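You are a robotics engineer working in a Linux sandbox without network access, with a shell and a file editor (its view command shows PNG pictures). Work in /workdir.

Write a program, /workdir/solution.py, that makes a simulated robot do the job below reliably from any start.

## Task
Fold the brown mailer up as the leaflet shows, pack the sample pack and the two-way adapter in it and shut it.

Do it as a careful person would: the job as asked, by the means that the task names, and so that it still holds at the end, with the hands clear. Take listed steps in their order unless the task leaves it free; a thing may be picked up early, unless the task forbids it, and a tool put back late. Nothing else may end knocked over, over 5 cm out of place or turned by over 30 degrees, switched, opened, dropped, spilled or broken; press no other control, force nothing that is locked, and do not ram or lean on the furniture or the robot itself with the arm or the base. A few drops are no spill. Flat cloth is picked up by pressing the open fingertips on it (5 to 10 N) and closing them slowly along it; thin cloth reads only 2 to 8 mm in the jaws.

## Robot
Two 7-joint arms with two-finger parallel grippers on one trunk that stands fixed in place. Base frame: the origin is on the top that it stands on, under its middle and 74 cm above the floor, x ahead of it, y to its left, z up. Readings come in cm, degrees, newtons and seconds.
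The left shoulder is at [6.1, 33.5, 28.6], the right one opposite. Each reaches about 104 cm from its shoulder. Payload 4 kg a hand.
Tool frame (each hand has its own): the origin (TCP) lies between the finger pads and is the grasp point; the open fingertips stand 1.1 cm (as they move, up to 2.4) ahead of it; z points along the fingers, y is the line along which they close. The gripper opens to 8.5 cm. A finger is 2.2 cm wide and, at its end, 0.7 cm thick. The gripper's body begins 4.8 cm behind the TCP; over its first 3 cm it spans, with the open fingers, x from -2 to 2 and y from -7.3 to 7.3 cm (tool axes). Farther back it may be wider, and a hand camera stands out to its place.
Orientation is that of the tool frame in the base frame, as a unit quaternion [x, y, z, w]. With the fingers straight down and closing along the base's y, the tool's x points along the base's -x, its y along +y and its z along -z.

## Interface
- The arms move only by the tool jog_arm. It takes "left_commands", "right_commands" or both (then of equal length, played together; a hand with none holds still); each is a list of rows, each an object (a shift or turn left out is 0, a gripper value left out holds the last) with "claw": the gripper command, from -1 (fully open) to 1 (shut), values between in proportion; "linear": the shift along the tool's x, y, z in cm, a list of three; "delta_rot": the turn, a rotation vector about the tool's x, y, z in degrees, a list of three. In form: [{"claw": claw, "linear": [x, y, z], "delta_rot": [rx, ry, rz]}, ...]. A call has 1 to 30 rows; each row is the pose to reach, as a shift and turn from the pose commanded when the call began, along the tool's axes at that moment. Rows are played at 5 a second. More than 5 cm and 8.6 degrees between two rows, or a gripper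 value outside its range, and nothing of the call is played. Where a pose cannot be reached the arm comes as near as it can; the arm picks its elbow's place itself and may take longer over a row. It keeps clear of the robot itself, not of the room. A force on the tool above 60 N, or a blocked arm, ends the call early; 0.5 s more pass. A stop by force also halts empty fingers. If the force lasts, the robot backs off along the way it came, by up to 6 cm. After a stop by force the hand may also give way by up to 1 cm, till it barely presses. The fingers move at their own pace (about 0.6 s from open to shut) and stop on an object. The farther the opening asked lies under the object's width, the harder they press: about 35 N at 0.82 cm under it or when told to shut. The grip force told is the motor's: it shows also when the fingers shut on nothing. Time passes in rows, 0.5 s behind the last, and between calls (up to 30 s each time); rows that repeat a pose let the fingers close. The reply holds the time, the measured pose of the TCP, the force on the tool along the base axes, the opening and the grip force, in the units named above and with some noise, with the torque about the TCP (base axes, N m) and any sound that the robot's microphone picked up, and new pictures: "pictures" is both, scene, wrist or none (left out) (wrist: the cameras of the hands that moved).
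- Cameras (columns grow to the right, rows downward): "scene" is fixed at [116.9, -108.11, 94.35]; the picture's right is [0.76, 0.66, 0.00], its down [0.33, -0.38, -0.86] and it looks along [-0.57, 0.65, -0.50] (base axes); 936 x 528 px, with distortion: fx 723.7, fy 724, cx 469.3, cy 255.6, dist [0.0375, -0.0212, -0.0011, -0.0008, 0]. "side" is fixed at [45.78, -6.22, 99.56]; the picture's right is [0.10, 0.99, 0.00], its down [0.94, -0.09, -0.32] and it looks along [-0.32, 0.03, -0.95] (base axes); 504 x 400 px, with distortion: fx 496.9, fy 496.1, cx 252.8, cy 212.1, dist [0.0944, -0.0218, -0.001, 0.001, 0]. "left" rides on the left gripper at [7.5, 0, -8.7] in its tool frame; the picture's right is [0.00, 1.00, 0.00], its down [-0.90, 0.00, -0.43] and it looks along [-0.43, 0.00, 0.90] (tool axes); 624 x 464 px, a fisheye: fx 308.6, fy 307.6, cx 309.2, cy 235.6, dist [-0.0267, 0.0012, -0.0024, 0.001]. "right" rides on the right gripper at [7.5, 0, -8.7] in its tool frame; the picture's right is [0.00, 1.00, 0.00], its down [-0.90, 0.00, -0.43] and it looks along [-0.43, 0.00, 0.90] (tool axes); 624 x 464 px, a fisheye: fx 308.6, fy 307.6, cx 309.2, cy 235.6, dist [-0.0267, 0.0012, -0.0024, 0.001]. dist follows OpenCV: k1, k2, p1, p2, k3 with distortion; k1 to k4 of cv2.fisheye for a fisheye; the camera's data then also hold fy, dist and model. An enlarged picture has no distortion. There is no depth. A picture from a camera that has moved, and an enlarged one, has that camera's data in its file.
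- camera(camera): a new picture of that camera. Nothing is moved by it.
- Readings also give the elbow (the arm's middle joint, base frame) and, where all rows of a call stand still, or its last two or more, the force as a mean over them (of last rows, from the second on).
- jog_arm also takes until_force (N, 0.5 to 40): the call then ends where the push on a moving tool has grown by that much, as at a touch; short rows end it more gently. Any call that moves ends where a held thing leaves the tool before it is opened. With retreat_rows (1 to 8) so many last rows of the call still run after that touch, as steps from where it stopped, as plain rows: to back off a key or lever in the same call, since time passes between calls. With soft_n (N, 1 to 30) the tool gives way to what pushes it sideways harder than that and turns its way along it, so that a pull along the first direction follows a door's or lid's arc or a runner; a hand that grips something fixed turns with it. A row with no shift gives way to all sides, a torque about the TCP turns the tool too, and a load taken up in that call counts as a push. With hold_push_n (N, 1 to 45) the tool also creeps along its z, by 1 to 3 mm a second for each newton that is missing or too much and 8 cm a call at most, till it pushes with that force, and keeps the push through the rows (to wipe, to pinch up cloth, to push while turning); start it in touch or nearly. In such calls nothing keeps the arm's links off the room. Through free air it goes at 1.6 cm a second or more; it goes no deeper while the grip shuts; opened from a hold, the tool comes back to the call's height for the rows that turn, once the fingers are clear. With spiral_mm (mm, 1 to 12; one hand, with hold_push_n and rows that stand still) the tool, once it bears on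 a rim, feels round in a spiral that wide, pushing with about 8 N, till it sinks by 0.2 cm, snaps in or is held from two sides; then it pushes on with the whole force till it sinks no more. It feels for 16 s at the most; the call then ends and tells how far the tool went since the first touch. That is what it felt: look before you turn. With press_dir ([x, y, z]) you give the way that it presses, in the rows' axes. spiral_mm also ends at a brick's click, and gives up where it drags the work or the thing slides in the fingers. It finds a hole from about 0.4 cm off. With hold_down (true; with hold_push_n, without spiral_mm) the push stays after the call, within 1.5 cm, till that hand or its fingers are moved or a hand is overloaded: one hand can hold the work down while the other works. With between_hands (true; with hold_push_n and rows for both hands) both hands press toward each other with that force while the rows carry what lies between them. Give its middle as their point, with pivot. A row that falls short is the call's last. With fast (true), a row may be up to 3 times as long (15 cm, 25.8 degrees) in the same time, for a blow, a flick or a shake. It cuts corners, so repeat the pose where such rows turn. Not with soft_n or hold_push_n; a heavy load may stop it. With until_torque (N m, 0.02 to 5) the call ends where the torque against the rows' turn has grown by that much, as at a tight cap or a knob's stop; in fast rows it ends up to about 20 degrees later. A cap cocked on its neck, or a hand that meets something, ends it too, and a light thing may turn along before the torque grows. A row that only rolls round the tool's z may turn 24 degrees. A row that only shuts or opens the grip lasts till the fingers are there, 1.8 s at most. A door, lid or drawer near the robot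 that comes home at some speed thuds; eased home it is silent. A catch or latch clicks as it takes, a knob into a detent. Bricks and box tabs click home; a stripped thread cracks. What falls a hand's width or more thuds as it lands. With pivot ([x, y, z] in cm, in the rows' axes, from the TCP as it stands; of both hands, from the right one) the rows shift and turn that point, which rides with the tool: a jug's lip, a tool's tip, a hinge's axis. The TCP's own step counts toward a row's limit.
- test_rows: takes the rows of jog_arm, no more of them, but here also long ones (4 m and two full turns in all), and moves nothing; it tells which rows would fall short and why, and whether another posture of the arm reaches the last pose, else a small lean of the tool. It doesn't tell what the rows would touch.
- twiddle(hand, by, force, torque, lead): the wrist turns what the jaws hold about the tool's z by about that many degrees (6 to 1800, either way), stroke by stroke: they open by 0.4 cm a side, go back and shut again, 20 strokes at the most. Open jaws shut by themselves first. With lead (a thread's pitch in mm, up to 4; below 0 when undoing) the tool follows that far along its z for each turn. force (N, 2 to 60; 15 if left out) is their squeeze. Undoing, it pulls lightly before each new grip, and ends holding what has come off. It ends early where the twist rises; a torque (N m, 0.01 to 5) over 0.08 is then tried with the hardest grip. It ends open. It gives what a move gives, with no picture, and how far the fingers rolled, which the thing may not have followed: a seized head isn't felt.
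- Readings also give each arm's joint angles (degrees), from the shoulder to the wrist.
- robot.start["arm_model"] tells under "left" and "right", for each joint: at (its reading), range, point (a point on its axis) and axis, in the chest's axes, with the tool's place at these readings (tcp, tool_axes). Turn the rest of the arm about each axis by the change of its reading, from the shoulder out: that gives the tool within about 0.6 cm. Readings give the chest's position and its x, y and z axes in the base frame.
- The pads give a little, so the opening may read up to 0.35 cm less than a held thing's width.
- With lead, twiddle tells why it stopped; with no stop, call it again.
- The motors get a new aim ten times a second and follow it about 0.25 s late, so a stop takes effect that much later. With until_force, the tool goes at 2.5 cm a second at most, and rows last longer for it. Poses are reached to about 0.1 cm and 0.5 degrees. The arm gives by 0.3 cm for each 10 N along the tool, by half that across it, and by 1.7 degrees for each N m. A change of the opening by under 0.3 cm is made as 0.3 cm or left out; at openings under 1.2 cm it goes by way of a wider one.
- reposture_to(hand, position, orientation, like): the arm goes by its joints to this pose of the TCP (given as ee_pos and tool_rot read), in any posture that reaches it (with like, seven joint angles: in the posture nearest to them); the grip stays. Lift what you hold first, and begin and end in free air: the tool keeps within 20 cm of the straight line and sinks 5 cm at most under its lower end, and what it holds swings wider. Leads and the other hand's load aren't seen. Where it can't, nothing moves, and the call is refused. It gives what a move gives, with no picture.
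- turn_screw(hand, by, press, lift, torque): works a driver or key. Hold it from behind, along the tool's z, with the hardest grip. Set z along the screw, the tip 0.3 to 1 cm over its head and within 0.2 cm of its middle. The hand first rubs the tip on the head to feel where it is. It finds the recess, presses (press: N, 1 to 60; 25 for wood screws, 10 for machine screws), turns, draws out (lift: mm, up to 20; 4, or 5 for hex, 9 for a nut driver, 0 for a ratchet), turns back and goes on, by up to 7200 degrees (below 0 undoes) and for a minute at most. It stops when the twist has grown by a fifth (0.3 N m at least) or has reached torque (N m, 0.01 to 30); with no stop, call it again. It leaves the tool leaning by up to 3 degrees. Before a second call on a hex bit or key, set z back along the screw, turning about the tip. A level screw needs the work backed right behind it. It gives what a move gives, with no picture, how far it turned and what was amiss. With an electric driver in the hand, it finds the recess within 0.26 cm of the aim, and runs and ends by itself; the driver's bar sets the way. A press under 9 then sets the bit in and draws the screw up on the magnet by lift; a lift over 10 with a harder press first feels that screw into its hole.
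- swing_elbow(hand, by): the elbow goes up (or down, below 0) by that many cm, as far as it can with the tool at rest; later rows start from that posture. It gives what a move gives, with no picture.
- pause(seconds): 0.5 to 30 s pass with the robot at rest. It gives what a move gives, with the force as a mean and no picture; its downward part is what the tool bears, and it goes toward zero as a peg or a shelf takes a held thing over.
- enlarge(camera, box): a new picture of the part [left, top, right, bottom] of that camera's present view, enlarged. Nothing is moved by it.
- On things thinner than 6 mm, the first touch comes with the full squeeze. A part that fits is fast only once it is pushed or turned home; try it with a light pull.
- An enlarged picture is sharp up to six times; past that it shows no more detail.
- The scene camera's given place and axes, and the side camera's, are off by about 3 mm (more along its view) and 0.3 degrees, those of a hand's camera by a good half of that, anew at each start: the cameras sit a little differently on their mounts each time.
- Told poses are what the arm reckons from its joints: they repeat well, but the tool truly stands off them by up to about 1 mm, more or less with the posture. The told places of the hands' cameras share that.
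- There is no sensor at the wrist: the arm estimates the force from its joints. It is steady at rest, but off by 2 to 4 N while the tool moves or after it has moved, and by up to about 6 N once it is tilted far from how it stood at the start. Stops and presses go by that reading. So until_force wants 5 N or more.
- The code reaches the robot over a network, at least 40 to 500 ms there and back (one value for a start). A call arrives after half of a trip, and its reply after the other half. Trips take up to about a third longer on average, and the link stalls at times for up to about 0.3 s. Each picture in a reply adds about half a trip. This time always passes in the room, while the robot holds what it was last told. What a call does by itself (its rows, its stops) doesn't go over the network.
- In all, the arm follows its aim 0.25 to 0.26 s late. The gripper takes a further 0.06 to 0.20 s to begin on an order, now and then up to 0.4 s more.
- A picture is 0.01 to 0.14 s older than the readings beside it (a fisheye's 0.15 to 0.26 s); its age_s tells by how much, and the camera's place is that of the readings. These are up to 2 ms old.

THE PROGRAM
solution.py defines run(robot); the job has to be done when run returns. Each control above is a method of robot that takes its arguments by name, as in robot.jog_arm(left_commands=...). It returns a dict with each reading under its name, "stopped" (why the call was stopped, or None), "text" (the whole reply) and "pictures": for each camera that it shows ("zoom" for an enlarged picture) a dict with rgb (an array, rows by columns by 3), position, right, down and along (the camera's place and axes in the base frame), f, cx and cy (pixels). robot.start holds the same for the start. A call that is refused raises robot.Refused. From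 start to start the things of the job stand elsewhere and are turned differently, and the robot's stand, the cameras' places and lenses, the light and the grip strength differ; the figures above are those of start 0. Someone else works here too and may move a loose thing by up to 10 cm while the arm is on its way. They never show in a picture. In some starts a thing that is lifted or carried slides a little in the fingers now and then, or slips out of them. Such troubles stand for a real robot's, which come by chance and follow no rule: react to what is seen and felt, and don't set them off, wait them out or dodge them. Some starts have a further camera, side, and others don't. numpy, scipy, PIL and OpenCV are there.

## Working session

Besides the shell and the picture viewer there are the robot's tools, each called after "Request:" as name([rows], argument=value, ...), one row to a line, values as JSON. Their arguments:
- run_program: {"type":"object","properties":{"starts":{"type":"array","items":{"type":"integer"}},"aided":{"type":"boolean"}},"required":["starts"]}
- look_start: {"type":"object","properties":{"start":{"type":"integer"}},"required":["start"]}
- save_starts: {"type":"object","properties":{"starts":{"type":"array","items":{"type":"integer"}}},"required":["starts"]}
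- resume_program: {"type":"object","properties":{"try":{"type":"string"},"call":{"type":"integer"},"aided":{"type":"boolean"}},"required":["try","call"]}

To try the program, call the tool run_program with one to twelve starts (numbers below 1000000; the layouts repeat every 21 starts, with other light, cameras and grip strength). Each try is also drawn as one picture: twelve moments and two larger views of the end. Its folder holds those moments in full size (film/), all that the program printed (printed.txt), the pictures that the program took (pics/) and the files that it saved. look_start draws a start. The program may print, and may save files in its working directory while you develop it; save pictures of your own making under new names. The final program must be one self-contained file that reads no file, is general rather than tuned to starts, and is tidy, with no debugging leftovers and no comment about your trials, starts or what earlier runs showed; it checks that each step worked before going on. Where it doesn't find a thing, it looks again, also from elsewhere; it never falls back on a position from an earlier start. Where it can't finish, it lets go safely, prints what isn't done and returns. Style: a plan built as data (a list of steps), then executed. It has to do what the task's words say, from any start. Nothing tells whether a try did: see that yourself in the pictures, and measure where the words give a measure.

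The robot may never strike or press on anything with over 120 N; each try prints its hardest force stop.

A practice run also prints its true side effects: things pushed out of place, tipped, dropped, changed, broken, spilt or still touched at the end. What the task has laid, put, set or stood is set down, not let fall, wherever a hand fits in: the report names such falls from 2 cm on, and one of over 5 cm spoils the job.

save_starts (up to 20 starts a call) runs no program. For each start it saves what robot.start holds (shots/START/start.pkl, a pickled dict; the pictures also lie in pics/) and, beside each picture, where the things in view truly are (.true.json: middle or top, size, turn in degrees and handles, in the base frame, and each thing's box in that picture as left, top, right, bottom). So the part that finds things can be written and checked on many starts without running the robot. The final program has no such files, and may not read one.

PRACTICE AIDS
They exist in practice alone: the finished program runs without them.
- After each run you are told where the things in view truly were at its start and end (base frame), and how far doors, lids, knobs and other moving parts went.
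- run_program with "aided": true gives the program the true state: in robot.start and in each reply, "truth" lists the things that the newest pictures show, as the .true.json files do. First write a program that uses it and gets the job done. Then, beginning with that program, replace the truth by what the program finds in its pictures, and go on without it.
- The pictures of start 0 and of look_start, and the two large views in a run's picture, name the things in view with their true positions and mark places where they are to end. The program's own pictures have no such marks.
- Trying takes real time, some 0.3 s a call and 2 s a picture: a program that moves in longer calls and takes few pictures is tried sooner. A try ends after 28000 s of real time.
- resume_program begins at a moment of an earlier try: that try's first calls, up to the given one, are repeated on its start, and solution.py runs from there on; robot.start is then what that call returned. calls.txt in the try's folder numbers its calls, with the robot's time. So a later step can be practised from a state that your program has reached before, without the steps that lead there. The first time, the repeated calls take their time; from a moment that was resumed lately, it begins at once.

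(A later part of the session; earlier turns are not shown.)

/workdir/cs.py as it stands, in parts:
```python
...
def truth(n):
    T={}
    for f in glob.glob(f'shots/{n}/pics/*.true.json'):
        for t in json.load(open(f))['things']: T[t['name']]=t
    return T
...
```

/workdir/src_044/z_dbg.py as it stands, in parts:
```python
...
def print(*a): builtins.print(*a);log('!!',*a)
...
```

```bash
cd /workdir && cat src/e_fold.py
```

```text
# ---------------------------------------------------------------- folding the walls and ears

class Flap:
    """Fingertip poses against a flap that lies `length` long in the direction `outward` from its hinge."""

    def __init__(self, box, hand, hinge, outward, length):
        self.box, self.hand, self.length = box, hand, length
        self.hinge, self.outward = np.array(hinge), np.array(outward)
        self.half_tip = np.abs(outward) @ [.75, 1.1]

    def push(self, force):
        """How hard a fingertip that feels this force pushes toward the hinge."""
        return (force @ turn([0, 0, self.box["yaw"]]))[:2] @ (self.outward * [self.hand, 1])

    def beside(self, distance, z):
        return within_reach(self.box, self.hand, *(self.hinge + self.outward * (distance + self.half_tip)), z)

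    def on_edge(self, angle, radius):
        return self.beside(radius * cos(angle), radius * sin(angle) - .05)

    def on_face(self, angle):
        if angle < 90:
            return self.beside((self.length - .25 * cos(angle)) * cos(angle) + .15 * sin(angle),
                               max(self.length * sin(angle) - 1.15, .1))
        radius = self.length - 1.3
        return self.beside(radius * cos(angle) + .15 * sin(angle), .15 + radius * sin(angle) - .15 * cos(angle))


def lift_flap(job, flap, force):
    """Lifts a flat flap by pressing the side of a fingertip against its edge."""
    arms, hand, length = job.arms, flap.hand, flap.length
    arms.travel({hand: [flap.beside(length + .8, 10), flap.beside(length + .8, 1)]})
    arms.move({hand: flap.beside(length + .8, -.2)}, step=.5, dwell=2)
    for radius in length - np.arange(.25, 1.2, .15):
        arms.move({hand: flap.beside(radius, -.2)}, step=.5, dwell=1)
        if flap.push(arms.force(hand)) > force:
            break
    arms.move({hand: [flap.on_edge(a, radius) for a in (1, 2, 4, 6, 9, 12, 15, 18, 21, 24, 28, 32, 36, 40, 45, 50)]})
    arms.travel({hand: [flap.on_edge(38, radius), flap.on_edge(26, radius),
                        flap.beside(length + .8, length * sin(24)), flap.beside(length + .8, .6)]})


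def crease_flap(job, flap, peak):
    """Pushes a lifted flap far over, so that it springs back to about upright."""
    arms, hand = job.arms, flap.hand
    angles = (18, 26, 34, 42, 50, 60, 70, 80, 90, 100, 110, 120, 128, 135, 142, peak)
    arms.move({hand: [flap.on_face(a) for a in angles]})
    arms.wait(4)
    arms.travel({hand: [flap.on_face(a) for a in (135, 120, 105, 90, 75)] + [raised(flap.on_face(65), 5)]})
    clear(job, hand)


def front_flap(box, hand, x):
    return Flap(box, hand, (x, -5.9), (0, -1), WALL)


def front_grip(job):
    """The hand and the place along the front wall where a fingertip can get at its edge, if any."""
    options = []
    for hand in HANDS:
        for x in (3.5, 4.5, 5.5, 6.5):
            table_left = job.edge - at(job.box, hand, x, -12.2, 0)[0]
            if not -1.5 < table_left < 1.4:
                strain = cramp(hand, at(job.box, hand, x, -1, 2)) + cramp(-hand, at(job.box, -hand, 5, 2, 0)) * 1.5
                options.append((strain + 5 * x + 10 * (table_left < 2), hand, x))
    return min(options)[1:] if options else None


def push_blank_back(job):
    """Slides the flat blank away from the table's edge by the edges of its side flaps."""
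    def both(y, z):
        return {h: within_reach(job.box, h, 18, y, z) for h in HANDS}
    job.arms.travel(both(-8.5, 8))
    job.arms.travel(both(-8.5, 1))
    job.arms.move(both(-8.5, -.1), step=.5)
    job.arms.move(both(-3.2, -.1), step=.6)
    job.arms.move(both(-4.5, 1))
    clear(job, *HANDS)


def raise_front(job):
    job.look()
    if not job.folds.get("front") and not front_grip(job):
        push_blank_back(job)
        job.look()
    hand, x = front_grip(job) or (LEFT, 3.5)
    hold_floor(job, -hand, 8.5 - x, 2, 10)
    peak = 157
    if job.folds.get("front", 0) < 15:
        lift_flap(job, front_flap(job.box, hand, x), 11)
    for _ in range(2):
        flap = front_flap(job.box, hand, x)
        if peak > 157 or job.arms.aim[hand][2] > 5:
            job.arms.travel({hand: [flap.beside(WALL + 1, 10), flap.beside(WALL + 1, .6)]})
        crease_flap(job, flap, peak)
        angle = job.angle("front", (88, 100, 75, 60, 45, 30, 15, 0))
        if not 15 < angle < 85:
            break
        peak += 4
    require(angle > 80, "the front wall does not stand")
    clear(job, -hand)


BLANK_BLOCKS = ((22.8, -6.1, 6.1), (14.4, -7, 12), (13.6, 12, 21.5), (10.5, 12, 22.6), (7.8, 12, 29.35))
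FINGER_BLOCKS = ((27, 0, 3), (17.5, 7, 10.5))


def room_around(points, places, blocks=BLANK_BLOCKS):
    """For each place (x, y, yaw) of the blank with its front wall up, how far the points stay from it.

    Each block is half a width in the mailer's x, and a range of its y.
    """
    offsets = points[None, :, :2] - places[:, None, :2]
    c, s = cos(places[:, 2:]), sin(places[:, 2:])
    x, y = abs(offsets[..., 0] * c + offsets[..., 1] * s), offsets[..., 1] * c - offsets[..., 0] * s
    return np.min([np.hypot(np.maximum(x - half, 0), np.maximum(np.maximum(near - y, y - far), 0))
                   for half, near, far in blocks], axis=(0, 2))


def work_route(job):
    """Where to fold the rest and the way there, as places (x, y, yaw), and the items in the way.

    The lid has to come out from under the robot's mast, the floor has to stay on the table.
    """
    start = np.array([job.box["x"], job.box["y"], job.box["yaw"]])
    farthest = min(job.edge - 2, 35)
    goals = np.array([(x, y, yaw) for x in farthest - np.arange(4) for y in np.arange(-18, 19)
                      for yaw in np.arange(66, 115, 3)], float)
    bases = np.array([(0, 0), shoulder(LEFT)[:2], shoulder(RIGHT)[:2]])
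    cost = 50 * np.maximum(5.4 - room_around(bases, goals), 0)
    cost += 5 * np.maximum(goals[:, 0] + 5 * abs(cos(goals[:, 2])) + 1.5 - job.edge, 0)
    cost += .1 * abs(goals[:, 1]) + .005 * (goals[:, 2] - 90) ** 2 + .3 * (farthest - goals[:, 0])
    for name in job.found:
        cost += 4 * np.maximum(1.2 - room_around(job.items[name].points("rim")[::5], goals, FINGER_BLOCKS), 0)
    for hand in HANDS:
        ear = goals[:, :2] + hand * 14 * heading(goals[:, 2]).T + 9 * heading(goals[:, 2] + 90).T
        cost += .1 * np.maximum(26 - np.linalg.norm(ear - shoulder(hand)[:2], axis=1), 0) ** 2
    goals, cost = goals[np.argsort(cost)[:400]], np.sort(cost)[:400]
    rearmost = min(job.box.points("rim")[:, 0].min(), 0)
    best = None
    for ahead in ((.5, .5, .5), (.2, .9, .5), (.25, .5, .9), (.3, .9, .9), (.7, .3, .3), (.7, .8, .2), (.7, .2, .8)):
        vias = start + (goals - start) * ahead
        track = np.concatenate([np.linspace(start + 0 * vias, vias, 6)[1:], np.linspace(vias, goals, 6)[1:]])
        behind = (track[..., 0] - 29.35 * sin(track[..., 2]) - 6.5 * abs(cos(track[..., 2]))).min(0)
        rooms = {name: room_around(job.items[name].points("rim")[::5], track.reshape(-1, 3)).reshape(10, -1)
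                 for name in job.found}
        total = cost + 3 * np.maximum(rearmost - behind, 0) + .02 * np.ptp(ahead)
        for room in rooms.values():
            total = total + 4 * np.maximum(1.5 - room.min(0), 0)
        i = total.argmin()
        if best is None or total[i] < best[0]:
            best = total[i], [vias[i], goals[i]], [name for name, room in rooms.items() if room[:, i].min() < .1]
    return best[1:]


def carry_blank(job):
    """Slides the blank by its front wall to where both hands can work on it."""
    job.look()
    route, _ = work_route(job)
    places = [job.box] + [job.box.at(*place) for place in route]
    lean = 90 - job.box["front"]

    def grip(box, hand, facing, height=3., opening=0.):
        return at(box, hand, 5, -5.9 - height * sin(lean), .15 + height * cos(lean), facing, 0, -lean, opening)

    def strain(option):
        poses = [grip(box, *option) for box in places]
        return max(cramp(option[0], p) for p in poses) + 3 * max(max(abs(winding(option[0], p)) for p in poses) - 150, 0)

    hand, facing = min([(h, f) for h in HANDS for f in (90, -90)], key=lambda o: strain(o) + 8 * (o[1] < 0))
    job.arms.travel({-hand: shifted(hover(job, -hand), [0, -hand * 8, 4])})
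    job.arms.travel({hand: grip(job.box, hand, facing, 11, 4)})
    require(np.linalg.norm(job.look().centre - places[0].centre) < 1, "the mailer has moved")
    job.arms.travel({hand: grip(job.box, hand, facing, 3, 4)})
    pinch(job, hand, grip(job.box, hand, facing), .3, "front wall")
    job.arms.move({hand: [grip(box, hand, facing) for box in places[1:]]}, step=1.5, holding=True)
    check_pinch(job, hand, .3)
    let_go(job, hand)
    job.box = places[-1]
    clear(job, *HANDS)
    box = job.look()
    require(np.linalg.norm(box.centre - places[-1].centre) < .8 and abs(box["yaw"] - places[-1]["yaw"]) < 2.5,
            "the mailer is not at its work place")
    job.lead = LEFT if box["y"] < -4 else RIGHT


def fold_front_ear(job, hand):
    hold_floor(job, -hand)
    arms, box = job.arms, job.box

    def on_ear(angle, z=2.1):
        facing = np.clip(angle, 0, 90)
        off = .15 + .75 * abs(sin(angle - facing)) + 1.1 * abs(cos(angle - facing))
        return within_reach(box, hand, 9 + 3.7 * cos(angle) + off * sin(angle),
                            -6.2 + 3.7 * sin(angle) - off * cos(angle), z, facing)

    arms.travel({hand: [within_reach(box, hand, 12.2, -11.5, z) for z in (12, 2.1)]})
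    arms.move({hand: [on_ear(a) for a in (-26, -13, 0, 13, 26, 39, 52, 65, 78, 91, 104, 117, 130, 138, 146)]})
    arms.wait(4)
    arms.travel({hand: [on_ear(a) for a in (125, 105, 85, 70)] + [on_ear(70, 10)]})
    clear(job, hand)
    require(job.angle(("front ear", hand), (86, 60, 40, 20, 0, -20)) > 50, "the front ear is not folded in")


def fold_back_ear(job, hand):
    hold_floor(job, -hand)
    flap = Flap(job.box, hand, (9, 8.6), (1, 0), 5.4)
    lift_flap(job, flap, 8)
    crease_flap(job, flap, 149)
    require(job.angle(("back ear", hand), (86, 60, 40, 20, 0)) > 65, "the back ear does not stand")


def true_front(job, hand):
    """Sets the front wall just short of upright, where the side walls roll in past its ears."""
    hold_floor(job, -hand)
    for extra in (0, 2, 6, None):
        angle = job.angle("front", (86,))
        if 85.5 < angle < 90.5 or extra is None:
            break
        flap = front_flap(job.box, hand, 5)
        if angle < 88:
            start, end = flap.beside(3.5, 4.5), flap.on_face(88 + extra)
        else:
            start, end = flap.beside(-4.5, 4.5), flap.beside(-2.35 + WALL * cos(88 - extra), 4.5)
        job.arms.travel({hand: [raised(start, 7), start]})
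        job.arms.move({hand: end}, step=.6, dwell=2)
        job.arms.travel({hand: start})
        clear(job, hand)
    require(83.5 < angle < 92.5, "the front wall does not stay upright")


def on_back_ear(box, hand, angle, slant, opening=0., away=0.):
    """The pinch on a back ear when the back wall is raised by `angle`."""
    p = at(box, hand, 9.05, 5.9 + 3.6 * cos(angle) - 3.1 * sin(angle), .15 + 3.6 * sin(angle) + 3.1 * cos(angle),
           0, 0, 90 - angle - slant, opening)
    return withdrawn(p, away - 1.6)


def take_back_ear(job, hand, start, end, slant):
    """Pinches a back ear so that the arm can swing the back wall from `start` to `end`."""
    arms, box = job.arms, job.box
    while max(cramp(hand, on_back_ear(box, hand, a, slant)) for a in np.linspace(start, end, 8)) > 0 and slant + end < 155:
        slant += 2
    above = on_back_ear(box, hand, start, slant, 3.5, 8)
    arms.travel({hand: [raised(above, 2), above]})
    arms.move({hand: on_back_ear(box, hand, start, slant, 3.5)})
    pinch(job, hand, on_back_ear(box, hand, start, slant), .3, "back ear")


def swing_back_wall(job, hand, goal):
    """Turns the hand that holds a back ear about the back wall's hinge until the wall stands at the goal."""
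    arms = job.arms
    for _ in range(3):
        hinge, axis = at(job.box, hand, 0, 5.9, .15)[:3], np.r_[heading(job.box["yaw"]), 0]
        way = goal - job.folds["back"]
        arms.move({hand: [swung(arms.aim[hand], hinge, a * axis) for a in np.linspace(0, way, 2 + int(abs(way) / 6))[1:]]})
        check_pinch(job, hand, .3)
        if abs(job.angle("back", (goal - 1, goal - 10, goal - 25, goal - 45)) - goal) < 2.5:
            break
    require(abs(job.folds["back"] - goal) < 6, "the back wall does not follow the hand")


def raise_back(job, hand):
    """Raises the back wall hand over hand. The other hand is left holding it upright."""
    job.folds.setdefault("back", 0)
    if not job.holds[hand] and job.holds[-hand] != "back ear":
        hold_floor(job, -hand)
        angle = job.angle("back", (job.folds["back"], 0, 10, 20, 30, 40, 50))
        take_back_ear(job, hand, angle, 52, 75)
        swing_back_wall(job, hand, 52)
    if job.holds[-hand] != "back ear":
        clear(job, -hand)
        angle = job.angle("back", (job.folds["back"], 10, 20, 30, 40, 50, 60, 70))
        take_back_ear(job, -hand, angle, 91, 38 + max(51 - angle, 0))
    if job.holds[hand] == "back ear":
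        let_go(job, hand, 3, 8)
    if not job.holds[hand]:
        press_floor(job, hand, 3, 0, 8, 25)
    job.folds["back"] = job.box["back"]
    swing_back_wall(job, -hand, 90.5)
    clear(job, hand)
    job.folds["lid"] = 0


def slide_held(job, hand, x, y):
    """Slides the mailer that this hand holds to (x, y), square to the robot."""
    box, arms = job.box, job.arms
    if np.linalg.norm(box.centre - [x, y]) > 1.5 or abs(box["yaw"] - 90) > 4:
        goal = shifted(swung(arms.aim[hand], np.r_[box.centre, 0], [0, 0, 90 - box["yaw"]]), [x - box["x"], y - box["y"], 0])
        thickness = arms.width(hand)
        arms.travel({-hand: hover(job, -hand) + [0, y - box["y"], 0, 0, 0, 0, 0]} if (y - box["y"]) * hand < 0 else {-hand: arms.aim[-hand]})
        arms.move({hand: [raised(arms.aim[hand], .2), raised(goal, .2), goal]}, step=1.5, holding=True)
        check_pinch(job, hand, thickness)
        job.box = box.at(x, y, 90)
        clear(job, -hand)
        job.look()


def centre_box(job, hand):
    require(job.holds[hand], "the mailer is not held")
    if abs(job.box["y"]) > 4.5:
        slide_held(job, hand, min(job.edge - 2.5, 35), 0)


# ---------------------------------------------------------------- rolling the side walls

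DRAW_RADIUS = 4.2
SIDE_STATES = {"shut": (90, 90, 90), "flat": (0, 0, 0), "creased": (52, 45, 65), "lifted": (22, 0, 0),
               "raised": (50, 2, 2), "bent": (50, 40, 5)}


def astride(box, hand, x, z, opening=0., lean=0., y=1.5):
    """A pose at a side wall, by the inner fingertip's inner corner (x, z), leaning outward by `lean`."""
    half = opening / 2 + .75
    p = within_reach(box, hand, x + half * cos(lean), y, z - half * sin(lean), lean_y=-12, opening=opening)
    p[4:6] += hand * lean * heading(box["yaw"])
    return p


def on_wall(box, hand, x, z, opening=0.):
    return within_reach(box, hand, x, 0, z, lean_y=-12, opening=opening)


def raise_side(job, hand, flat):
    """Pushes a side flap upright. A flat one is tipped up by the holding hand, so that a fingertip gets under it."""
    arms, box = job.arms, job.box

    def under(angle, radius, lean):
        return astride(box, hand, 9.33 + radius * cos(angle), .15 + radius * sin(angle), lean=lean)

    arms.travel({hand: [astride(box, hand, 25, 12, lean=45), astride(box, hand, 24, 1.3, lean=45)]})
    if flat:
        level, pivot = arms.aim[-hand], at(box, -hand, 9.33, 0, 0)[:3]
        tipped = [swung(level, pivot, hand * angle * np.r_[front_of(box), 0]) for angle in (2, 4, 6.5)]
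        arms.move({-hand: tipped}, dwell=1)
        arms.move({hand: astride(box, hand, 20.9, 1.3, lean=45)}, step=1)
        arms.move({-hand: tipped[1::-1] + [level], hand: [under(a, 11.6, 45) for a in (8, 11, 14)]})
        arms.press(-hand, 12)
    path = ((14, 11.6, 45), (24, 11.6, 45), (35, 11.5, 45), (45, 11.2, 45), (55, 10.7, 42), (65, 10.2, 36),
            (75, 9.8, 30), (83, 9.5, 25), (89, 9.3, 20))
    arms.move({hand: [under(*k) for k in path]}, step=1.2)


def bend_over(job, hand):
    """Bends the flap over the upright outer wall and spreads the fingers across it."""
    def over(angle, distance, lean, opening=0.):
        return astride(job.box, hand, 9.33 + distance * cos(angle), 6.45 + distance * sin(angle), opening, lean)

    path = (100, 3, 15), (115, 2.8, 12), (130, 3, 9), (145, 3.8, 6), (158, 4.8, 3), (168, DRAW_RADIUS + 1.45, 0)
    job.arms.move({hand: [over(*k) for k in path]}, step=.6)
    job.arms.move({hand: over(168, DRAW_RADIUS + 1.45, 0, DRAW_RADIUS + 1.8)}, step=.5, dwell=1)


def gather_side(job, hand):
    """Pushes a creased side wall that stands half open upright, with the fingers spread across it."""
    def by_outer_finger(x, z, opening, lean):
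        return astride(job.box, hand, x - (opening + .75) * cos(lean), z + (opening + .75) * sin(lean), opening, lean)

    job.arms.travel({hand: [by_outer_finger(19, 12, 8, 45), by_outer_finger(15, 3, 8, 45)]})
    path = (9.6, 3, 8, 45), (9.6, 3.6, 7, 32), (9.6, 4.3, 6, 18), (9.7, 4.8, 5.6, 6)
    job.arms.move({hand: [by_outer_finger(*k) for k in path]}, step=.8)


def squeezing(box, hand, x, z, opening, lean=0.):
    half = opening / 2 + .75
    return astride(box, hand, x - half * cos(lean), z + half * sin(lean), opening, lean)


def squeeze_side(job, hand, first):
    """Draws the inner wall down from the angle `first` and squeezes it against the ears."""
    arms, box = job.arms, job.box

    def drawing(angle, outer, lean):
        x = 8.67 - DRAW_RADIUS * cos(angle) - .15 * sin(angle)
        z = 6.33 - DRAW_RADIUS * sin(angle) + .15 * cos(angle)
        return astride(box, hand, x - .75 * cos(lean), z + .75 * sin(lean), outer - x - 3.7 * sin(lean), lean)

    job.holds[hand] = "side flap"
    for part in (((2, 10.5, 0), (13, 10.4, 0)), ((24, 10.2, 0), (36, 9.9, -4)), ((46, 9.7, -8), (56, 9.6, -10)),
                 ((63, 9.55, -10),)):
        if part[0][0] >= first:
            arms.move({hand: [drawing(*k) for k in part]}, step=.5)
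    for x, opening, lean in ((8.75, 1.9, -8), (8.85, 1.3, -6), (8.95, .7, -3), (9, 0, 0), (8.95, 0, 3), (9, 0, 0)):
        arms.move({hand: squeezing(box, hand, x, 2.85, opening, lean)}, step=.5, dwell=1)
    check_pinch(job, hand, 1)


def seat_tabs(job, hand):
    """Drags the pinched inner wall down into the floor's slots, then presses on the ridge till the tabs click."""
    arms, box = job.arms, job.box
    pinched, top, clicks = arms.aim[hand], arms.measured(hand)[2], arms.clicks
    for depth in (1, 1.3, 1.6, 1.9, 2.2):
        arms.move({hand: raised(pinched, -depth)}, step=.4, dwell=1)
        if top - arms.measured(hand)[2] > .35:
            break
    slack = raised(pinched, arms.measured(hand)[2] - pinched[2] - .2)
    arms.move({hand: slack}, step=.5)
    for opening in (1.3, 2.6):
        arms.move({hand: opened(slack, opening)}, step=.5, dwell=1)
    job.holds[hand] = None
    arms.travel({hand: [on_wall(box, hand, 9, 8, 2.6), on_wall(box, hand, 8.35, 8)]})
    arms.move({hand: on_wall(box, hand, 8.35, 7)}, dwell=2)
    arms.press(hand, 25, rows=6)
    height = 7 + arms.aim[hand][2] - on_wall(box, hand, 8.35, 7)[2]
    arms.rise(hand, 1.5)
    clear(job, hand)
    return arms.clicks > clicks or 6 < height < 6.45


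def side_state(job, hand):
    """Looks how far a side has been folded."""
    keys = [(part, hand) for part in ("outer", "ridge", "inner")]
    choices = [dict(zip(keys, angles)) for angles in SIDE_STATES.values()]
    job.views = job.eyes.views()
    box = likeliest(job.box.varied(job.folds), job.views, choices, keys)
    job.folds.update({key: box[key] for key in keys})
    job.look()
    return list(SIDE_STATES)[choices.index({key: box[key] for key in keys})]


def roll_side(job, hand):
    """Folds a side wall up and over the ears and presses its tabs into the floor's slots."""
    require(job.holds[-hand], "the mailer is not held")
    state = side_state(job, hand)
    if state == "shut":
        pinch_wall(job, hand, "side flap")
    elif state == "creased":
        gather_side(job, hand)
        squeeze_side(job, hand, 24)
    else:
        raise_side(job, hand, state == "flat")
        bend_over(job, hand)
        squeeze_side(job, hand, 0)
    seated = seat_tabs(job, hand)
    require(side_state(job, hand) == "shut", "the side wall has sprung open")
    require(seated, "the tabs are not in their slots")
    job.folds.update({"front": 89, "back": 89})


def pinch_wall(job, hand, what):
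    arms, box = job.arms, job.box
    arms.travel({hand: [on_wall(box, hand, 8.9, 12, 3), on_wall(box, hand, 8.9, 8.5, 3)]})
    arms.move({hand: on_wall(box, hand, 8.9, 2.8, 3)})
    pinch(job, hand, on_wall(box, hand, 9, 2.8), 1, what)


def take_wall(job, hand):
    """This hand takes the mailer by its finished side wall and the other lets go."""
    if not job.holds[hand]:
        job.look()
        pinch_wall(job, hand, "side wall")
    if job.holds[-hand]:
        let_go(job, -hand)
        clear(job, -hand)


def set_box_back(job, hand):
    """Slides the box wholly onto the table."""
    take_wall(job, hand)
    job.arms.rise(hand, .3)
    job.look()
    x = min(job.edge - 6.5, 30)
    slide_held(job, hand, x, 0)
    let_go(job, hand)
    clear(job, hand)
    require(abs(job.look()["x"] - x) < 2, "the box is not where it was slid")
```

```bash
cd /workdir && cat src/g_shut.py src/h_plan.py src/z_dbg.py; cat build.py xb.py
```

```text
# ---------------------------------------------------------------- shutting the lid
# The lid's `gape` is 0 when it is shut and 90 when it stands upright.

def gape_of(job, *choices):
    back = job.folds["back"]
    job.angle("lid", [180 - back - gape for gape in choices])
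    return 180 - job.box["back"] - job.box["lid"]


def on_wing(box, hand, angle, gape, opening=0., away=0.):
    p = at(box, hand, 8.25 + 2.8 * cos(angle), 6.2 - 2.8 * sin(angle), 13.85,
           90 - angle, 10 * cos(angle), -10 * sin(angle), opening)
    return withdrawn(swung(p, at(box, LEFT, 0, 6.2, 6.45)[:3], (90 - gape) * np.r_[heading(box["yaw"]), 0]), away)


def on_lid(box, hand, gape, above=0.):
    return by_corner(at(box, hand, 3, 6.75 - 5.5 * cos(gape) + .15 * sin(gape),
                        6.45 + 5.5 * sin(gape) + .15 * cos(gape) + above, 90))


def heel(box, hand, ahead, height):
    """A hand leaning forward, by its fingertips' rear edge, from the box's middle and the walls' top."""
    return at(box, hand, 0, -ahead - 1.1 * cos(12), 6.45 + height - 1.1 * sin(12), 0, 0, -12)


def on_tuck(box, hand, gape, slope, along=3.3, above=0.):
    """On the tuck flap, which rises by `slope` from the lid's edge."""
    off = .15 + above
    return heel(box, hand, -5.85 + 11.43 * cos(gape) + along * cos(slope) - off * sin(slope),
                11.43 * sin(gape) + along * sin(slope) + off * cos(slope))


def fold_wings(job, hand):
    """Both hands turn the wings in and lower the lid; this hand then presses the lid down to crease it."""
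    arms = job.arms
    gape, box = gape_of(job, 91, 80, 70, 100), job.box

    def drop_wing(h):
        arms.move({h: on_wing(box, h, 90, 38)}, step=.5)
        arms.move({h: opened(arms.aim[h], 2.6)}, step=.5, dwell=2)
        job.holds[h] = None
        aside = np.r_[6 * h * heading(box["yaw"]), 3]
        arms.travel({h: [withdrawn(arms.aim[h], 5), shifted(withdrawn(arms.aim[h], 7), aside)]}, step=2)

    arms.travel({h: [shifted(on_wing(box, h, 0, gape, 3.5, 7), np.r_[9 * h * heading(box["yaw"]), 0]),
                     on_wing(box, h, 0, gape, 3.5, 6)] for h in HANDS})
    arms.move({h: on_wing(box, h, 0, gape, 3.5) for h in HANDS})
    job.holds = dict.fromkeys(HANDS, "wing")
    arms.move({h: on_wing(box, h, 0, gape) for h in HANDS}, step=.5, dwell=2)
    for h in HANDS:
        check_pinch(job, h, .3)
    arms.move({h: [on_wing(box, h, a, gape + (93 - gape) * a / 98) for a in [*range(8, 89, 8), 98]] for h in HANDS})
    arms.move({h: [raised(on_wing(box, h, 98, g), -.1) for g in (88, 83, 78, 72, 66, 60, 54, 48, 43, 38)]
               for h in HANDS})
    for h in HANDS:
        check_pinch(job, h, .3)
    job.folds.update({"lid": 52, "back": 90, ("wing", LEFT): 90, ("wing", RIGHT): 90})
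    drop_wing(hand)
    arms.travel({hand: [at(box, hand, 18, -5, 24, 45), on_lid(box, hand, 38, 10), on_lid(box, hand, 38, 1)]})
    box = job.look()
    arms.move({hand: on_lid(box, hand, 38)}, step=.5)
    drop_wing(-hand)
    arms.move({hand: [on_lid(box, hand, g) for g in (30, 22, 14, 7, 0, -1)]}, dwell=10)
    require(arms.measured(hand)[2] - arms.aim[hand][2] < .5, "the lid does not go down")
    arms.move({hand: [on_lid(box, hand, g) for g in (7, 14, 22, 30, 37, 43)] + [on_lid(box, hand, 43, 8)]})
    clear(job, *HANDS)
    require(gape_of(job, 27, 15, 40, 55, 70, 85) < 48, "the lid has sprung open")


def hold_box(job, hand):
    """Presses on the top of a side wall."""
    if job.holds[hand] != "press":
        p = at(job.look(), hand, 9.95, 2.5, 6.8, 90, 10)
        job.arms.travel({hand: [raised(p, 10), p]})
        job.holds[hand] = "press"
        job.arms.press(hand, 30)
        require(job.arms.aim[hand][2] > 6, "the side wall was missed")
    return job.look()


def crease_tuck(job, hand):
    """Breaks the tuck flap's crease over the front wall, then pushes the flap under the lid."""
    arms, box = job.arms, hold_box(job, -hand)
    arms.travel({hand: [raised(on_tuck(box, hand, 40, 40, 4.9, 2), 2) + [0, 12 * hand, 0, 0, 0, 0, 0],
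                        on_tuck(box, hand, 40, 40, 4.9, 2)]})
    arms.move({hand: [on_tuck(box, hand, g, g, 4.9, g / 20) for g in (30, 20, 10, 3)]})
    for angles in ((0, 8, 16, 24), (32, 40, 48), (55, 61)):
        arms.move({hand: [heel(box, hand, 6.05 + (4.4 - a / 150) * cos(a), .2 - (4.4 - a / 150) * sin(a))
                          for a in angles]}, step=.6, dwell=1)
    arms.move({hand: [heel(box, hand, 10, -2.5), heel(box, hand, 13, -.3)]}, step=1, dwell=2)
    arms.move({hand: [heel(box, hand, *k) for k in ((10, -.3), (8.5, 0), (7, .6), (5.5, .8), (3.6, .8))]}, step=.6)
    arms.wait(3)
    arms.move({hand: heel(box, hand, 13, .8)}, step=1)
    arms.travel({hand: heel(box, hand, 14, 14)})
    job.folds.update({"lid": 50, "tuck": 60})
    gape_of(job, 40, 30, 20, 50)
    require(job.angle("tuck", (60, 75, 45, 30, 15, 0)) > 42, "the tuck flap is not creased")


def shut_lid(job, hand):
    """Steers the tuck flap in behind the front wall and presses the lid home."""
    arms, box = job.arms, hold_box(job, -hand)
    arms.travel({hand: [heel(box, hand, 13, 14), on_tuck(box, hand, 50, -8, above=2)]})
    arms.move({hand: [on_tuck(box, hand, g, g - 58) for g in (50, 44, 38, 33)]}, step=1)
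    arms.move({hand: [on_tuck(box, hand, *k) for k in ((33, -35), (33, -45), (33, -55), (33, -65), (34, -75), (34, -86))]},
              step=.6)
    arms.move({hand: [on_tuck(box, hand, *k) for k in ((29, -87), (24, -86), (20, -85))]}, step=.6)
    off = on_tuck(box, hand, 20, -84, above=1.2)
    arms.move({hand: [off, raised(off, 7)]}, step=2)
    arms.travel({hand: [at(box, hand, 0, -3.5, z, 0, 0, -5) for z in (14, 11)]})
    arms.move({hand: at(box, hand, 0, -3.5, 6.6, 0, 0, -5)}, step=.6, dwell=5)
    arms.rise(hand, 6)
    clear(job, *HANDS)
    job.folds["tuck"] = 90
    require(gape_of(job, 0, 10, 20, 30, 40) < 5, "the lid does not stay shut")
    require(job.angle("tuck", (90, 70, 50, 30, 10)) > 80, "the tuck flap is outside")


# ---------------------------------------------------------------- the plan

Step = namedtuple("Step", "what action arguments tries")
LEAD, OTHER = "lead hand", "other hand"

PLAN = [
    Step("find the mailer", survey, (), 3),
    Step("fold the front wall up", raise_front, (), 4),
    Step("slide the mailer out to the work place", carry_blank, (), 4),
    Step("fold the first front ear in", fold_front_ear, (OTHER,), 3),
    Step("fold the first back ear in", fold_back_ear, (OTHER,), 6),
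    Step("fold the second front ear in", fold_front_ear, (LEAD,), 3),
    Step("fold the second back ear in", fold_back_ear, (LEAD,), 6),
    Step("set the front wall upright", true_front, (LEAD,), 2),
    Step("fold the back wall up", raise_back, (LEAD,), 4),
    Step("bring the mailer before the robot", centre_box, (OTHER,), 1),
    Step("roll the first side wall in", roll_side, (LEAD,), 4),
    Step("change hands", take_wall, (LEAD,), 2),
    Step("roll the second side wall in", roll_side, (OTHER,), 4),
    Step("set the box back from the table's edge", set_box_back, (LEAD,), 3),
    Step("pack the sample pack", pack, ("sample pack",), 6),
    Step("pack the adapter", pack, ("adapter",), 6),
    Step("fold the lid's wings in", fold_wings, (OTHER,), 1),
    Step("crease the tuck flap", crease_tuck, (OTHER,), 2),
    Step("shut the lid", shut_lid, (OTHER,), 2),
]


def steadies(job, hand):
    """Whether the hand keeps the half-folded mailer in shape."""
    return job.holds[hand] == "press" or job.holds[hand] in ("back ear", "side wall") and .1 < job.arms.width(hand) < 1.4


def back_off(job, hands):
    """Lets go of whatever the hands hold and takes them clear of the work."""
    for hand in hands:
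        try:
            if job.holds[hand] in job.items:
                put_down(job, hand)
            elif job.holds[hand] not in (None, "press"):
                let_go(job, hand, min(job.arms.width(hand) + 2.5, 8.5))
            clear(job, hand)
        except (Failed, job.arms.robot.Refused) as trouble:
            print(f"The {HAND_NAME[hand]} hand could not back off: {trouble}.")


def carry_out(job, step):
    for _ in range(step.tries):
        hands = {LEAD: job.lead, OTHER: -job.lead}
        try:
            step.action(job, *[hands.get(argument, argument) for argument in step.arguments])
            return True
        except (Failed, job.arms.robot.Refused) as trouble:
            print(f"Trouble with '{step.what}': {trouble}.")
            back_off(job, [hand for hand in HANDS if not steadies(job, hand)])
    back_off(job, HANDS)
    return False


def run(robot):
    job = Job(robot)
    for number, step in enumerate(PLAN):
        if not carry_out(job, step):
            print("Not done: " + "; ".join(left.what for left in PLAN[number:]) + ".")
            return
    print("The mailer is folded, packed and shut.")

# ======== DEV WRAPPER
import pickle, sys, builtins, time
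_L=open('log.txt','w');_T={};_S={'n':0,'look':0,'shown':{},'low':99,'job':None}
def log(*a): _L.write(' '.join(map(str,a))+'\n');_L.flush()
def print(*a): builtins.print(*a);log('!!',*a)
_K={'front':'front wall','back':'back wall','lid':'lid','tuck':'tuck flap','outer':'outer wall','ridge':'wall top','inner':'inner wall','wing':'lid wing','front ear':'front ear','back ear':'back ear'}
def _tn(k): return _K[k] if isinstance(k,str) else ('right ' if k[1]>0 else 'left ')+_K[k[0]]
def _sn(k): return {'front':'fw','back':'bw','lid':'lid','tuck':'tk'}[k] if isinstance(k,str) else {'outer':'O','ridge':'T','inner':'I','wing':'W','front ear':'fe','back ear':'be'}[k[0]]+('L' if k[1]>0 else 'R')
def _who():
    f=sys._getframe(2);n=[]
    while f and f.f_code.co_name!='carry_out':
        if f.f_code.co_name not in('move','travel','call','<listcomp>','views','_look','<lambda>','act'): n.append(f.f_code.co_name)
        f=f.f_back
    return '<'.join(n[:2])
def _changes():
    out=[]
    for k in _S['job'].box.parts:
        t=_T.get(_tn(k)) if k!='floor' else None
        if t and abs(t['now']-_S['shown'].get(k,0))>1.5: _S['shown'][k]=t['now'];out.append(f"{_sn(k)}={t['now']:.0f}")
    for n in ('brown mailer','sample pack','two-way adapter'):
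        if n in _T:
            t=_T[n];v=np.r_[t['centre'],t['yaw']/8,t['tilt']/8]
            if np.abs(v-_S['shown'].get(n,0)).max()>.15: _S['shown'][n]=v;out.append(f"{n[0]}@{t['centre']} {t['yaw']:.0f}/{t['tilt']}".replace(', ',','))
    return ' '.join(out)
class _Spy:
    def __init__(s,r): s._r=r;s.start=r.start;s.Refused=r.Refused;s.note(r.start)
    def note(s,r):
        for t in r.get('truth') or []: _T[t['name'].replace('brown mailer ','')]=t
    def __getattr__(s,name):
        def call(**kw):
            _S['n']+=1;r=getattr(s._r,name)(**kw);s.note(r);_S['t']=r.get('clock',_S.get('t',0))
            if name=='test_rows': log('. test',r['text'][:150].replace('\n',' '))
            if name=='jog_arm':
                ex=[l[:230] for l in r['text'].split('\n') if not l.startswith(('clock','left_','right_','chest','stops so far')) and 'joints allow' not in l]
                f=lambda v:','.join('%.0f'%x for x in v)
                F=[f"{n[0].upper()}F({f(r[n+'_contact_force'])})w{r[n+'_width']:.1f}" for n in('left','right') if n+'_commands' in kw and np.linalg.norm(r[n+'_contact_force'])>5.5 and 'hold_push_n' not in kw]
                low=[f"{n}elbow({f(r[n+'_elbow'])})" for n in('left','right') if n+'_commands' in kw and r[n+'_elbow'][2]<33]
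                ch=_changes()
                if ex or F or ch or low: log('*' if [e for e in ex if 'left the tool' not in e and 'click' not in e] or low else '.',f"#{_S['n']} t{r['clock']:.0f}",_who(),*F,*low,ch,*[e if 'left the tool' not in e else 'LEFT' for e in ex])
            return r
        return call
def _err(job):
    t=_T.get('brown mailer');b=job.box
    if not t: return 'at %.1f,%.1f,%.1f '%(b['x'],b['y'],b['yaw'])+' '.join(f"{_sn(k)}={b[k]:.0f}" for k in job.folds)
    e=b.centre-t['centre'][:2]
    return 'err %.2f,%.2f,%.1f '%(*e,wrap(b['yaw']-t['yaw']))+' '.join(f"{_sn(k)}{b[k]-_T[_tn(k)]['now']:+.0f}" for k in job.folds if _tn(k) in _T and abs(b[k]-_T[_tn(k)]['now'])>2.5)
def _dump(job,tag):
    _S['look']+=1
    pickle.dump(dict(tag=tag,views=[(v.name,{**v.picture,'rgb':cv2.imencode('.png',v.picture['rgb'])[1]},v.balls) for v in job.views],mounts=job.eyes.mounts,box=job.box.state,folds=dict(job.folds),truth=dict(_T),items={k:v.state for k,v in job.items.items()}),open('look%03d.pkl'%_S['look'],'wb'))
_look0=Job.look
def _look(job):
    try: return _look0(job)
    finally: _dump(job,_who());log('L',f"{_S['look']} #{_S['n']}",_who(),'s%.2f'%support(job.box,job.views),_err(job))
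Job.look=_look
_angle0=Job.angle
def _angle(job,key,ch):
    a=_angle0(job,key,ch);log('A',_sn(key),'%.1f'%a,'true',_T.get(_tn(key),{}).get('now'));return a
Job.angle=_angle
_sight0=Job.sight
def _sight(job,name,views,near=None):
    it=_sight0(job,name,views,near);t=_T.get({'adapter':'two-way adapter'}.get(name,name));keep=job.views;job.views=views;_dump(job,'sight '+name);job.views=keep
    log('I',_S['look'],name,it and '%.1f,%.1f,%.0f s%.2f'%(it['x'],it['y'],it['yaw'],support(it,views)),'true',t and (t['centre'],t['yaw']));return it
Job.sight=_sight
def _state(job): return dict(box=job.box.state,folds=dict(job.folds),holds=dict(job.holds),edge=job.edge,lead=job.lead,mounts=job.eyes.mounts,cameras=job.eyes.cameras,found=set(job.found),items={k:v.state for k,v in job.items.items()},aim={h:job.arms.aim[h].tolist() for h in HANDS},n=_S['n'])
_co0=carry_out
def carry_out(job,step):
    log('==',PLAN.index(step),step.what,f"#{_S['n']} t{_S.get('t',0):.0f}");pickle.dump(_state(job),open('state%02d.pkl'%PLAN.index(step),'wb'))
    ok=_co0(job,step)
    if step is PLAN[0]: log('E %.1f'%(job.edge or 0),_err(job))
    return ok
def run(robot):
    job=_S['job']=Job(_Spy(robot))
    if NOSIDE: job.eyes.cameras=job.eyes.cameras[:3]
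    if RESUME:
        s=RESUME;job.box.state=s['box'];job.folds=s['folds'];job.holds=s['holds'];job.edge=s['edge'];job.lead=s['lead'];job.eyes.mounts={k:np.array(v) for k,v in s['mounts'].items()};job.eyes.cameras=s['cameras'];job.found=s['found'];_S['n']=s['n']
        for k,v in s['items'].items(): job.items[k].state=v
        job.arms.aim={h:np.array(v) for h,v in s['aim'].items()}
    for step in PLAN[FIRST:LAST]:
        if not carry_out(job,step._replace() if 0 else step): log('FAILED',step.what);break
    else: log('DONE',f"t{_S.get('t',0):.0f}")
    log('END',_changes())
"""build.py final | build.py [last] | build.py RUN FIRST [LAST]"""
import os,sys,glob,pickle,numpy as np
a=sys.argv[1:];src=''.join(open(f).read() for f in sorted(glob.glob('src/[a-y]_*.py')))
if a!=['final']:
    res,first,last=None,0,None
    if len(a)==1: last=int(a[0])
    if len(a)>=2:
        n=a[0].split('.');run=glob.glob('runs/%03d_start%s'%(int(n[0]),n[1] if n[1:] else '*'))[0];first=int(a[1]);last=int(a[2]) if len(a)>2 else None
        res=pickle.load(open(run+'/state%02d.pkl'%first,'rb'));print('resume',run[5:],'call',res['n'])
        def pl(v): return {k:pl(x) for k,x in v.items()} if isinstance(v,dict) else v.tolist() if isinstance(v,(np.ndarray,np.generic)) else v
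        res=pl(res)
    src=src.replace('def run(robot)','def run_final(robot)')+open('src/z_dbg.py').read()+f'\nRESUME={res!r}\nNOSIDE={not os.environ.get("SIDE")}\nFIRST,LAST={first},{last}\n'
open('solution.py','w').write(src);compile(src,'solution.py','exec')
"""xb.py FILE RUN.START:STEP:CALL ... : experiment build; FILE defines experiment(job,key)"""
import os,sys,glob,pickle,numpy as np
a=sys.argv[2:];src=''.join(open(f).read() for f in sorted(glob.glob('src/[a-y]_*.py')))
def pl(v): return {k:pl(x) for k,x in v.items()} if isinstance(v,dict) else v.tolist() if isinstance(v,(np.ndarray,np.generic)) else v
R={}
for s in a:
    r,step,call=s.split(':');n=r.split('.');run=glob.glob('runs/%03d_start%s'%(int(n[0]),n[1]))[0]
    res=pl(pickle.load(open(run+'/state%02d.pkl'%int(step),'rb')))
    call=int(int(call) or res['n']);res['n']=call;res['key']=s
    t=float([l.split()[1] for l in open(run+'/calls.txt') if int(l.split()[0])==call][0]);R[t]=res;print('resume',run[5:],'call',call,'t',t)
src=src.replace('def run(robot)','def run_final(robot)')+open('src/z_dbg.py').read()+f'\nRESUMES={R!r}\nNOSIDE=True\n'+'''
def side(job,hand,tag=''):
    s='right' if hand>0 else 'left';a=job.arms
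    O,Tt,I=[_T[s+' '+p]['now'] for p in('outer wall','wall top','inner wall')]
    g=np.radians([O,O+Tt,O+Tt+I])
    log('S',tag,O,Tt,I,'tab %.2f %.2f'%(9.33+np.cos(g)@[6.3,.67,6.48],.15+np.sin(g)@[6.3,.67,6.48]),'z %.2f/%.2f'%(a.measured(hand)[2],a.aim[hand][2]),'F',a.force(hand).round(0),'w',a.width(hand),a.reading[HAND_NAME[hand]+'_grasp_force'],'click' in a.reading['text'])
def run(robot):
    job=_S['job']=Job(_Spy(robot))
    s=RESUMES[min(RESUMES,key=lambda t:abs(t-robot.start['clock']))]
    job.box.state=s['box'];job.folds=s['folds'];job.holds=s['holds'];job.edge=s['edge'];job.lead=s['lead'];job.eyes.mounts={k:np.array(v) for k,v in s['mounts'].items()};job.eyes.cameras=s['cameras'];job.found=s['found'];_S['n']=s['n']
    for k,v in s['items'].items(): job.items[k].state=v
    job.saved_aim={h:np.array(v) for h,v in s['aim'].items()}
    log('== 0 experiment',s['key'])
    try: experiment(job,s['key'])
    except Failed as e: log('FAILED',e)
    log('END',_changes())
'''+open(sys.argv[1]).read()
open('solution.py','w').write(src);compile(src,'solution.py','exec')
```

```bash
cd /workdir && cat cs.py | head -20; python3 - <<'E'
from cs import truth
for n in (1,4,6,13,14,15,18,0,2):
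    t=truth(n)
    t=t if isinstance(t,dict) else {x['name']:x for x in t}
    print(n,[(k[:12],[round(c) for c in v.get('centre',v.get('top',[]))],[round(c) for c in v.get('size',[])]) for k,v in t.items() if 'mailer' not in k and 'wall' not in k and 'ear' not in k and 'lid' not in k and 'tuck' not in k])
E
grep -v test runs/044_start1/log.txt | sed -n '/== 14/,/== 15/p' | cut -c1-170 | head -20
```

```text
import pickle,json,glob,numpy as np
from cam import project
def truth(n):
    T={}
    for f in glob.glob(f'shots/{n}/pics/*.true.json'):
        for t in json.load(open(f))['things']: T[t['name']]=t
    return T
if __name__=='__main__':
    S={k:[] for k in ('card','pack','adapter','table','floor')};E=pickle.load(open('edges.pkl','rb'))
    for n in range(20):
        d=pickle.load(open(f'shots/{n}/start.pkl','rb'));T=truth(n)
        if n==0: print({k:v for k,v in d['pictures']['left'].items() if k!='rgb'},d.keys(),d['arm_model']['left'])
        for cn,c in d['pictures'].items():
            def samp(P):
                u=project(c,P);H,W=c['rgb'].shape[:2];ok=(u[:,0]>0)&(u[:,0]<W-1)&(u[:,1]>0)&(u[:,1]<H-1)
                if ok.mean()<.7: return None
                return np.median(c['rgb'][u[ok,1].round().astype(int),u[ok,0].round().astype(int)],0)
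            g=np.random.rand(200,2)*2-1
            for k,nm,sz,z in (('card','brown mailer',(9,10),.3),('pack','sample pack',(4,2.2),1.9),('adapter','two-way adapter',(1.7,1.7),1.9)):
                t=T[nm];a=np.radians(t['yaw']);P=(g*sz)@np.array([[np.cos(a),np.sin(a)],[-np.sin(a),np.cos(a)]])+t['centre'][:2]
1 [('sample pack', [2, -20, 1], [9, 5, 2]), ('two-way adap', [17, 35, 1], [7, 4, 2])]
4 [('sample pack', [4, -17, 1], [9, 5, 2]), ('two-way adap', [27, 44, 1], [7, 4, 2])]
6 [('sample pack', [1, -21, 1], [9, 5, 2]), ('two-way adap', [22, 32, 1], [7, 4, 2])]
13 [('sample pack', [1, -22, 1], [9, 5, 2]), ('two-way adap', [13, 21, 1], [7, 4, 2])]
14 [('sample pack', [28, -33, 1], [9, 5, 2]), ('two-way adap', [7, 23, 1], [7, 4, 2])]
15 [('sample pack', [21, -40, 1], [9, 5, 2]), ('two-way adap', [0, 24, 1], [7, 4, 2])]
18 [('sample pack', [9, -15, 1], [9, 5, 2]), ('two-way adap', [-1, 47, 1], [7, 4, 2])]
0 [('sample pack', [17, -34, 1], [9, 5, 2]), ('two-way adap', [22, 26, 1], [7, 4, 2])]
2 [('sample pack', [26, -25, 1], [9, 5, 2]), ('two-way adap', [27, 42, 1], [7, 4, 2])]
== 14 pack the sample pack #292 t410
L 38 #295 pack s0.94 err -0.08,-0.11,-0.1 feL-4 beL-3 feR-4 beR-4 TR-3 IR+3 TL-4 IL+4
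I 39 sample pack 2.4,-20.3,94 s0.84 true ([2.4, -20.2, 1.0], -86.0)
. #301 t421 follow<pick b@[29.0,-0.4,0.2] 84/0
I 40 sample pack 2.4,-20.2,94 s0.90 true ([2.4, -20.2, 1.0], -86.0)
I 41 sample pack 2.4,-20.2,94 s0.90 true ([2.4, -20.2, 1.0], -86.0)
. #309 t430 pick<pack s@[2.4,-20.2,3.1] -86/0
. #310 t437 follow<pack s@[29.5,-2.9,15.9] 180/0
. #311 t438 follow<pack s@[29.5,-2.9,10.2] 180/0
L 42 #314 pack s0.94 err -0.08,-0.04,-0.1 feL-4 beL-3 feR-4 beR-4 TR-3 IR+3 TL-4 IL+4
. #318 t444 set_down<pack s@[28.4,-3.3,3.8] 176/8
. #319 t446 set_down<pack s@[28.3,-3.3,1.8] 176/8
. #320 t447 set_down<pack s@[28.4,-3.4,1.3] 176/0
I 43 sample pack 27.8,-3.4,176 s0.73 true ([28.4, -3.4, 1.3], 176.0)
== 15 pack the adapter #324 t454
```

```bash
cd /workdir && for s in 6 14; do echo S$s; grep test runs/044_start$s/log.txt | cut -c1-170 | sed 's/[0-9.]\+/N/g' | sort | uniq -c | sort -rn | head -5; done; grep -h '^\*' runs/044_start{1,13,18}/log.txt | cut -c1-420 | head -8
```

```text
S6
     51 N test left hand would fall short: row N, N, N, N, N, N, N, N, N, N, N (row N: the arm would meet the robot's body; short by N cm and N degre
     23 N test left hand would fall short: row N, N, N, N, N, N, N, N, N, N, N, N, N (row N: the arm would meet the robot's body; short by N cm and N
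     22 N test left hand would fall short: row N, N, N, N, N, N, N, N, N, N (row N: the arm would meet the robot's body; short by N cm and N degrees; 
     16 N test left hand would fall short: row N, N, N, N, N, N, N, N, N, N, N, N (row N: the arm would meet the robot's body; short by N cm and N d
     15 N test left hand would fall short: row N, N, N, N, N, N, N, N, N, N, N, N, N, N (row N: the arm would meet the robot's body; short by N cm a
S14
     54 N test right hand would fall short: row N, N, N, N, N, N (row N: the arm would meet the robot's body; short by N cm and N degrees; another posture o
     42 N test right hand would fall short: row N, N, N, N, N, N (row N: the arm would meet the robot's body; short by N cm and N degrees; another posture of
     24 N test right hand would fall short: row N, N, N, N, N, N, N, N, N, N, N, N, N, N, N (row N: the arm would meet the robot's body; short by N c
     24 N test right hand would fall short: row N, N, N, N, N, N, N, N, N, N, N, N, N (row N: the arm would meet the robot's body; short by N cm and N
     24 N test right hand would fall short: row N, N, N, N, N, N, N, N, N, N, N, N (row N: the arm would meet the robot's body; short by N cm and N d
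* #420 t601 drop_wing<fold_wings bw=91 left hand out of reach, approached as far as the arm can: row 7 (row 7: joint 6 at its end (1 is at the shoulder); short by 0.8 cm and 1.0 degrees)
* #474 t692 set_down<relocate s@[28.6,22.0,9.5] 0/2 left hand out of reach, approached as far as the arm can: row 2 (row 2: joint 4 at its end (1 is at the shoulder); short by 0.8 cm and 2.0 degrees)
* #475 t694 put_down<back_off s@[28.7,21.9,7.8] 0/2 left hand out of reach, approached as far as the arm can: row 5 (row 5: joint 4 at its end (1 is at the shoulder); short by 0.6 cm and 0.0 degrees)
* #564 t799 drop_wing<fold_wings  left hand out of reach, approached as far as the arm can: row 3 (row 3: joint 3, 6 at its end (1 is at the shoulder); short by 1.7 cm and 0.0 degrees)
* #226 t391 bend_over<roll_side OR=90 TR=57 IR=11 right hand out of reach, approached as far as the arm can: row 13 (row 13: the arm would meet the other arm; short by 0.6 cm and 1.0 degrees)
* #236 t413 bend_over<roll_side feL=109 OR=90 TR=59 IR=10 right hand out of reach, approached as far as the arm can: row 13 (row 13: the arm would meet the other arm; short by 0.6 cm and 1.0 degrees)
* #246 t434 bend_over<roll_side OR=90 TR=60 IR=9 right hand out of reach, approached as far as the arm can: row 12 (row 12: the arm would meet the other arm; short by 0.3 cm and 1.0 degrees)
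* #256 t455 bend_over<roll_side OR=90 TR=60 IR=9 right hand out of reach, approached as far as the arm can: row 12 (row 12: the arm would meet the other arm; short by 0.4 cm and 1.0 degrees)
```

```bash
cd /workdir && python3 - <<'E'
from PIL import Image
ims=[Image.open(f'shots/{n}/pics/'+[f for f in __import__('os').listdir(f'shots/{n}/pics') if f.endswith('scene.png')][0]).crop((200,60,760,400)) for n in (6,18)]
W=Image.new('RGB',(1120,340))
for i,m in enumerate(ims): W.paste(m,(560*i,0))
W.save('pics/a.png')
E
grep -m3 "another posture" runs/044_start14/log.txt; grep -n test_rows runs/044_start14/calls.txt | head -2 | cut -c1-200
```

```text
. test right hand would fall short: row 8, 9, 10, 11, 12, 13 (row 8: the arm would meet the robot's body; short by 0.5 cm and 1.0 degrees; another posture of
. test right hand would fall short: row 8, 9, 10, 11, 12, 13 (row 8: the arm would meet the robot's body; short by 0.5 cm and 1.0 degrees; another posture of
. test right hand would fall short: row 8, 9, 10, 11, 12, 13 (row 8: the arm would meet the robot's body; short by 0.5 cm and 1.0 degrees; another posture of
300:300 480.3 s test_rows
316:316 496.6 s test_rows
```

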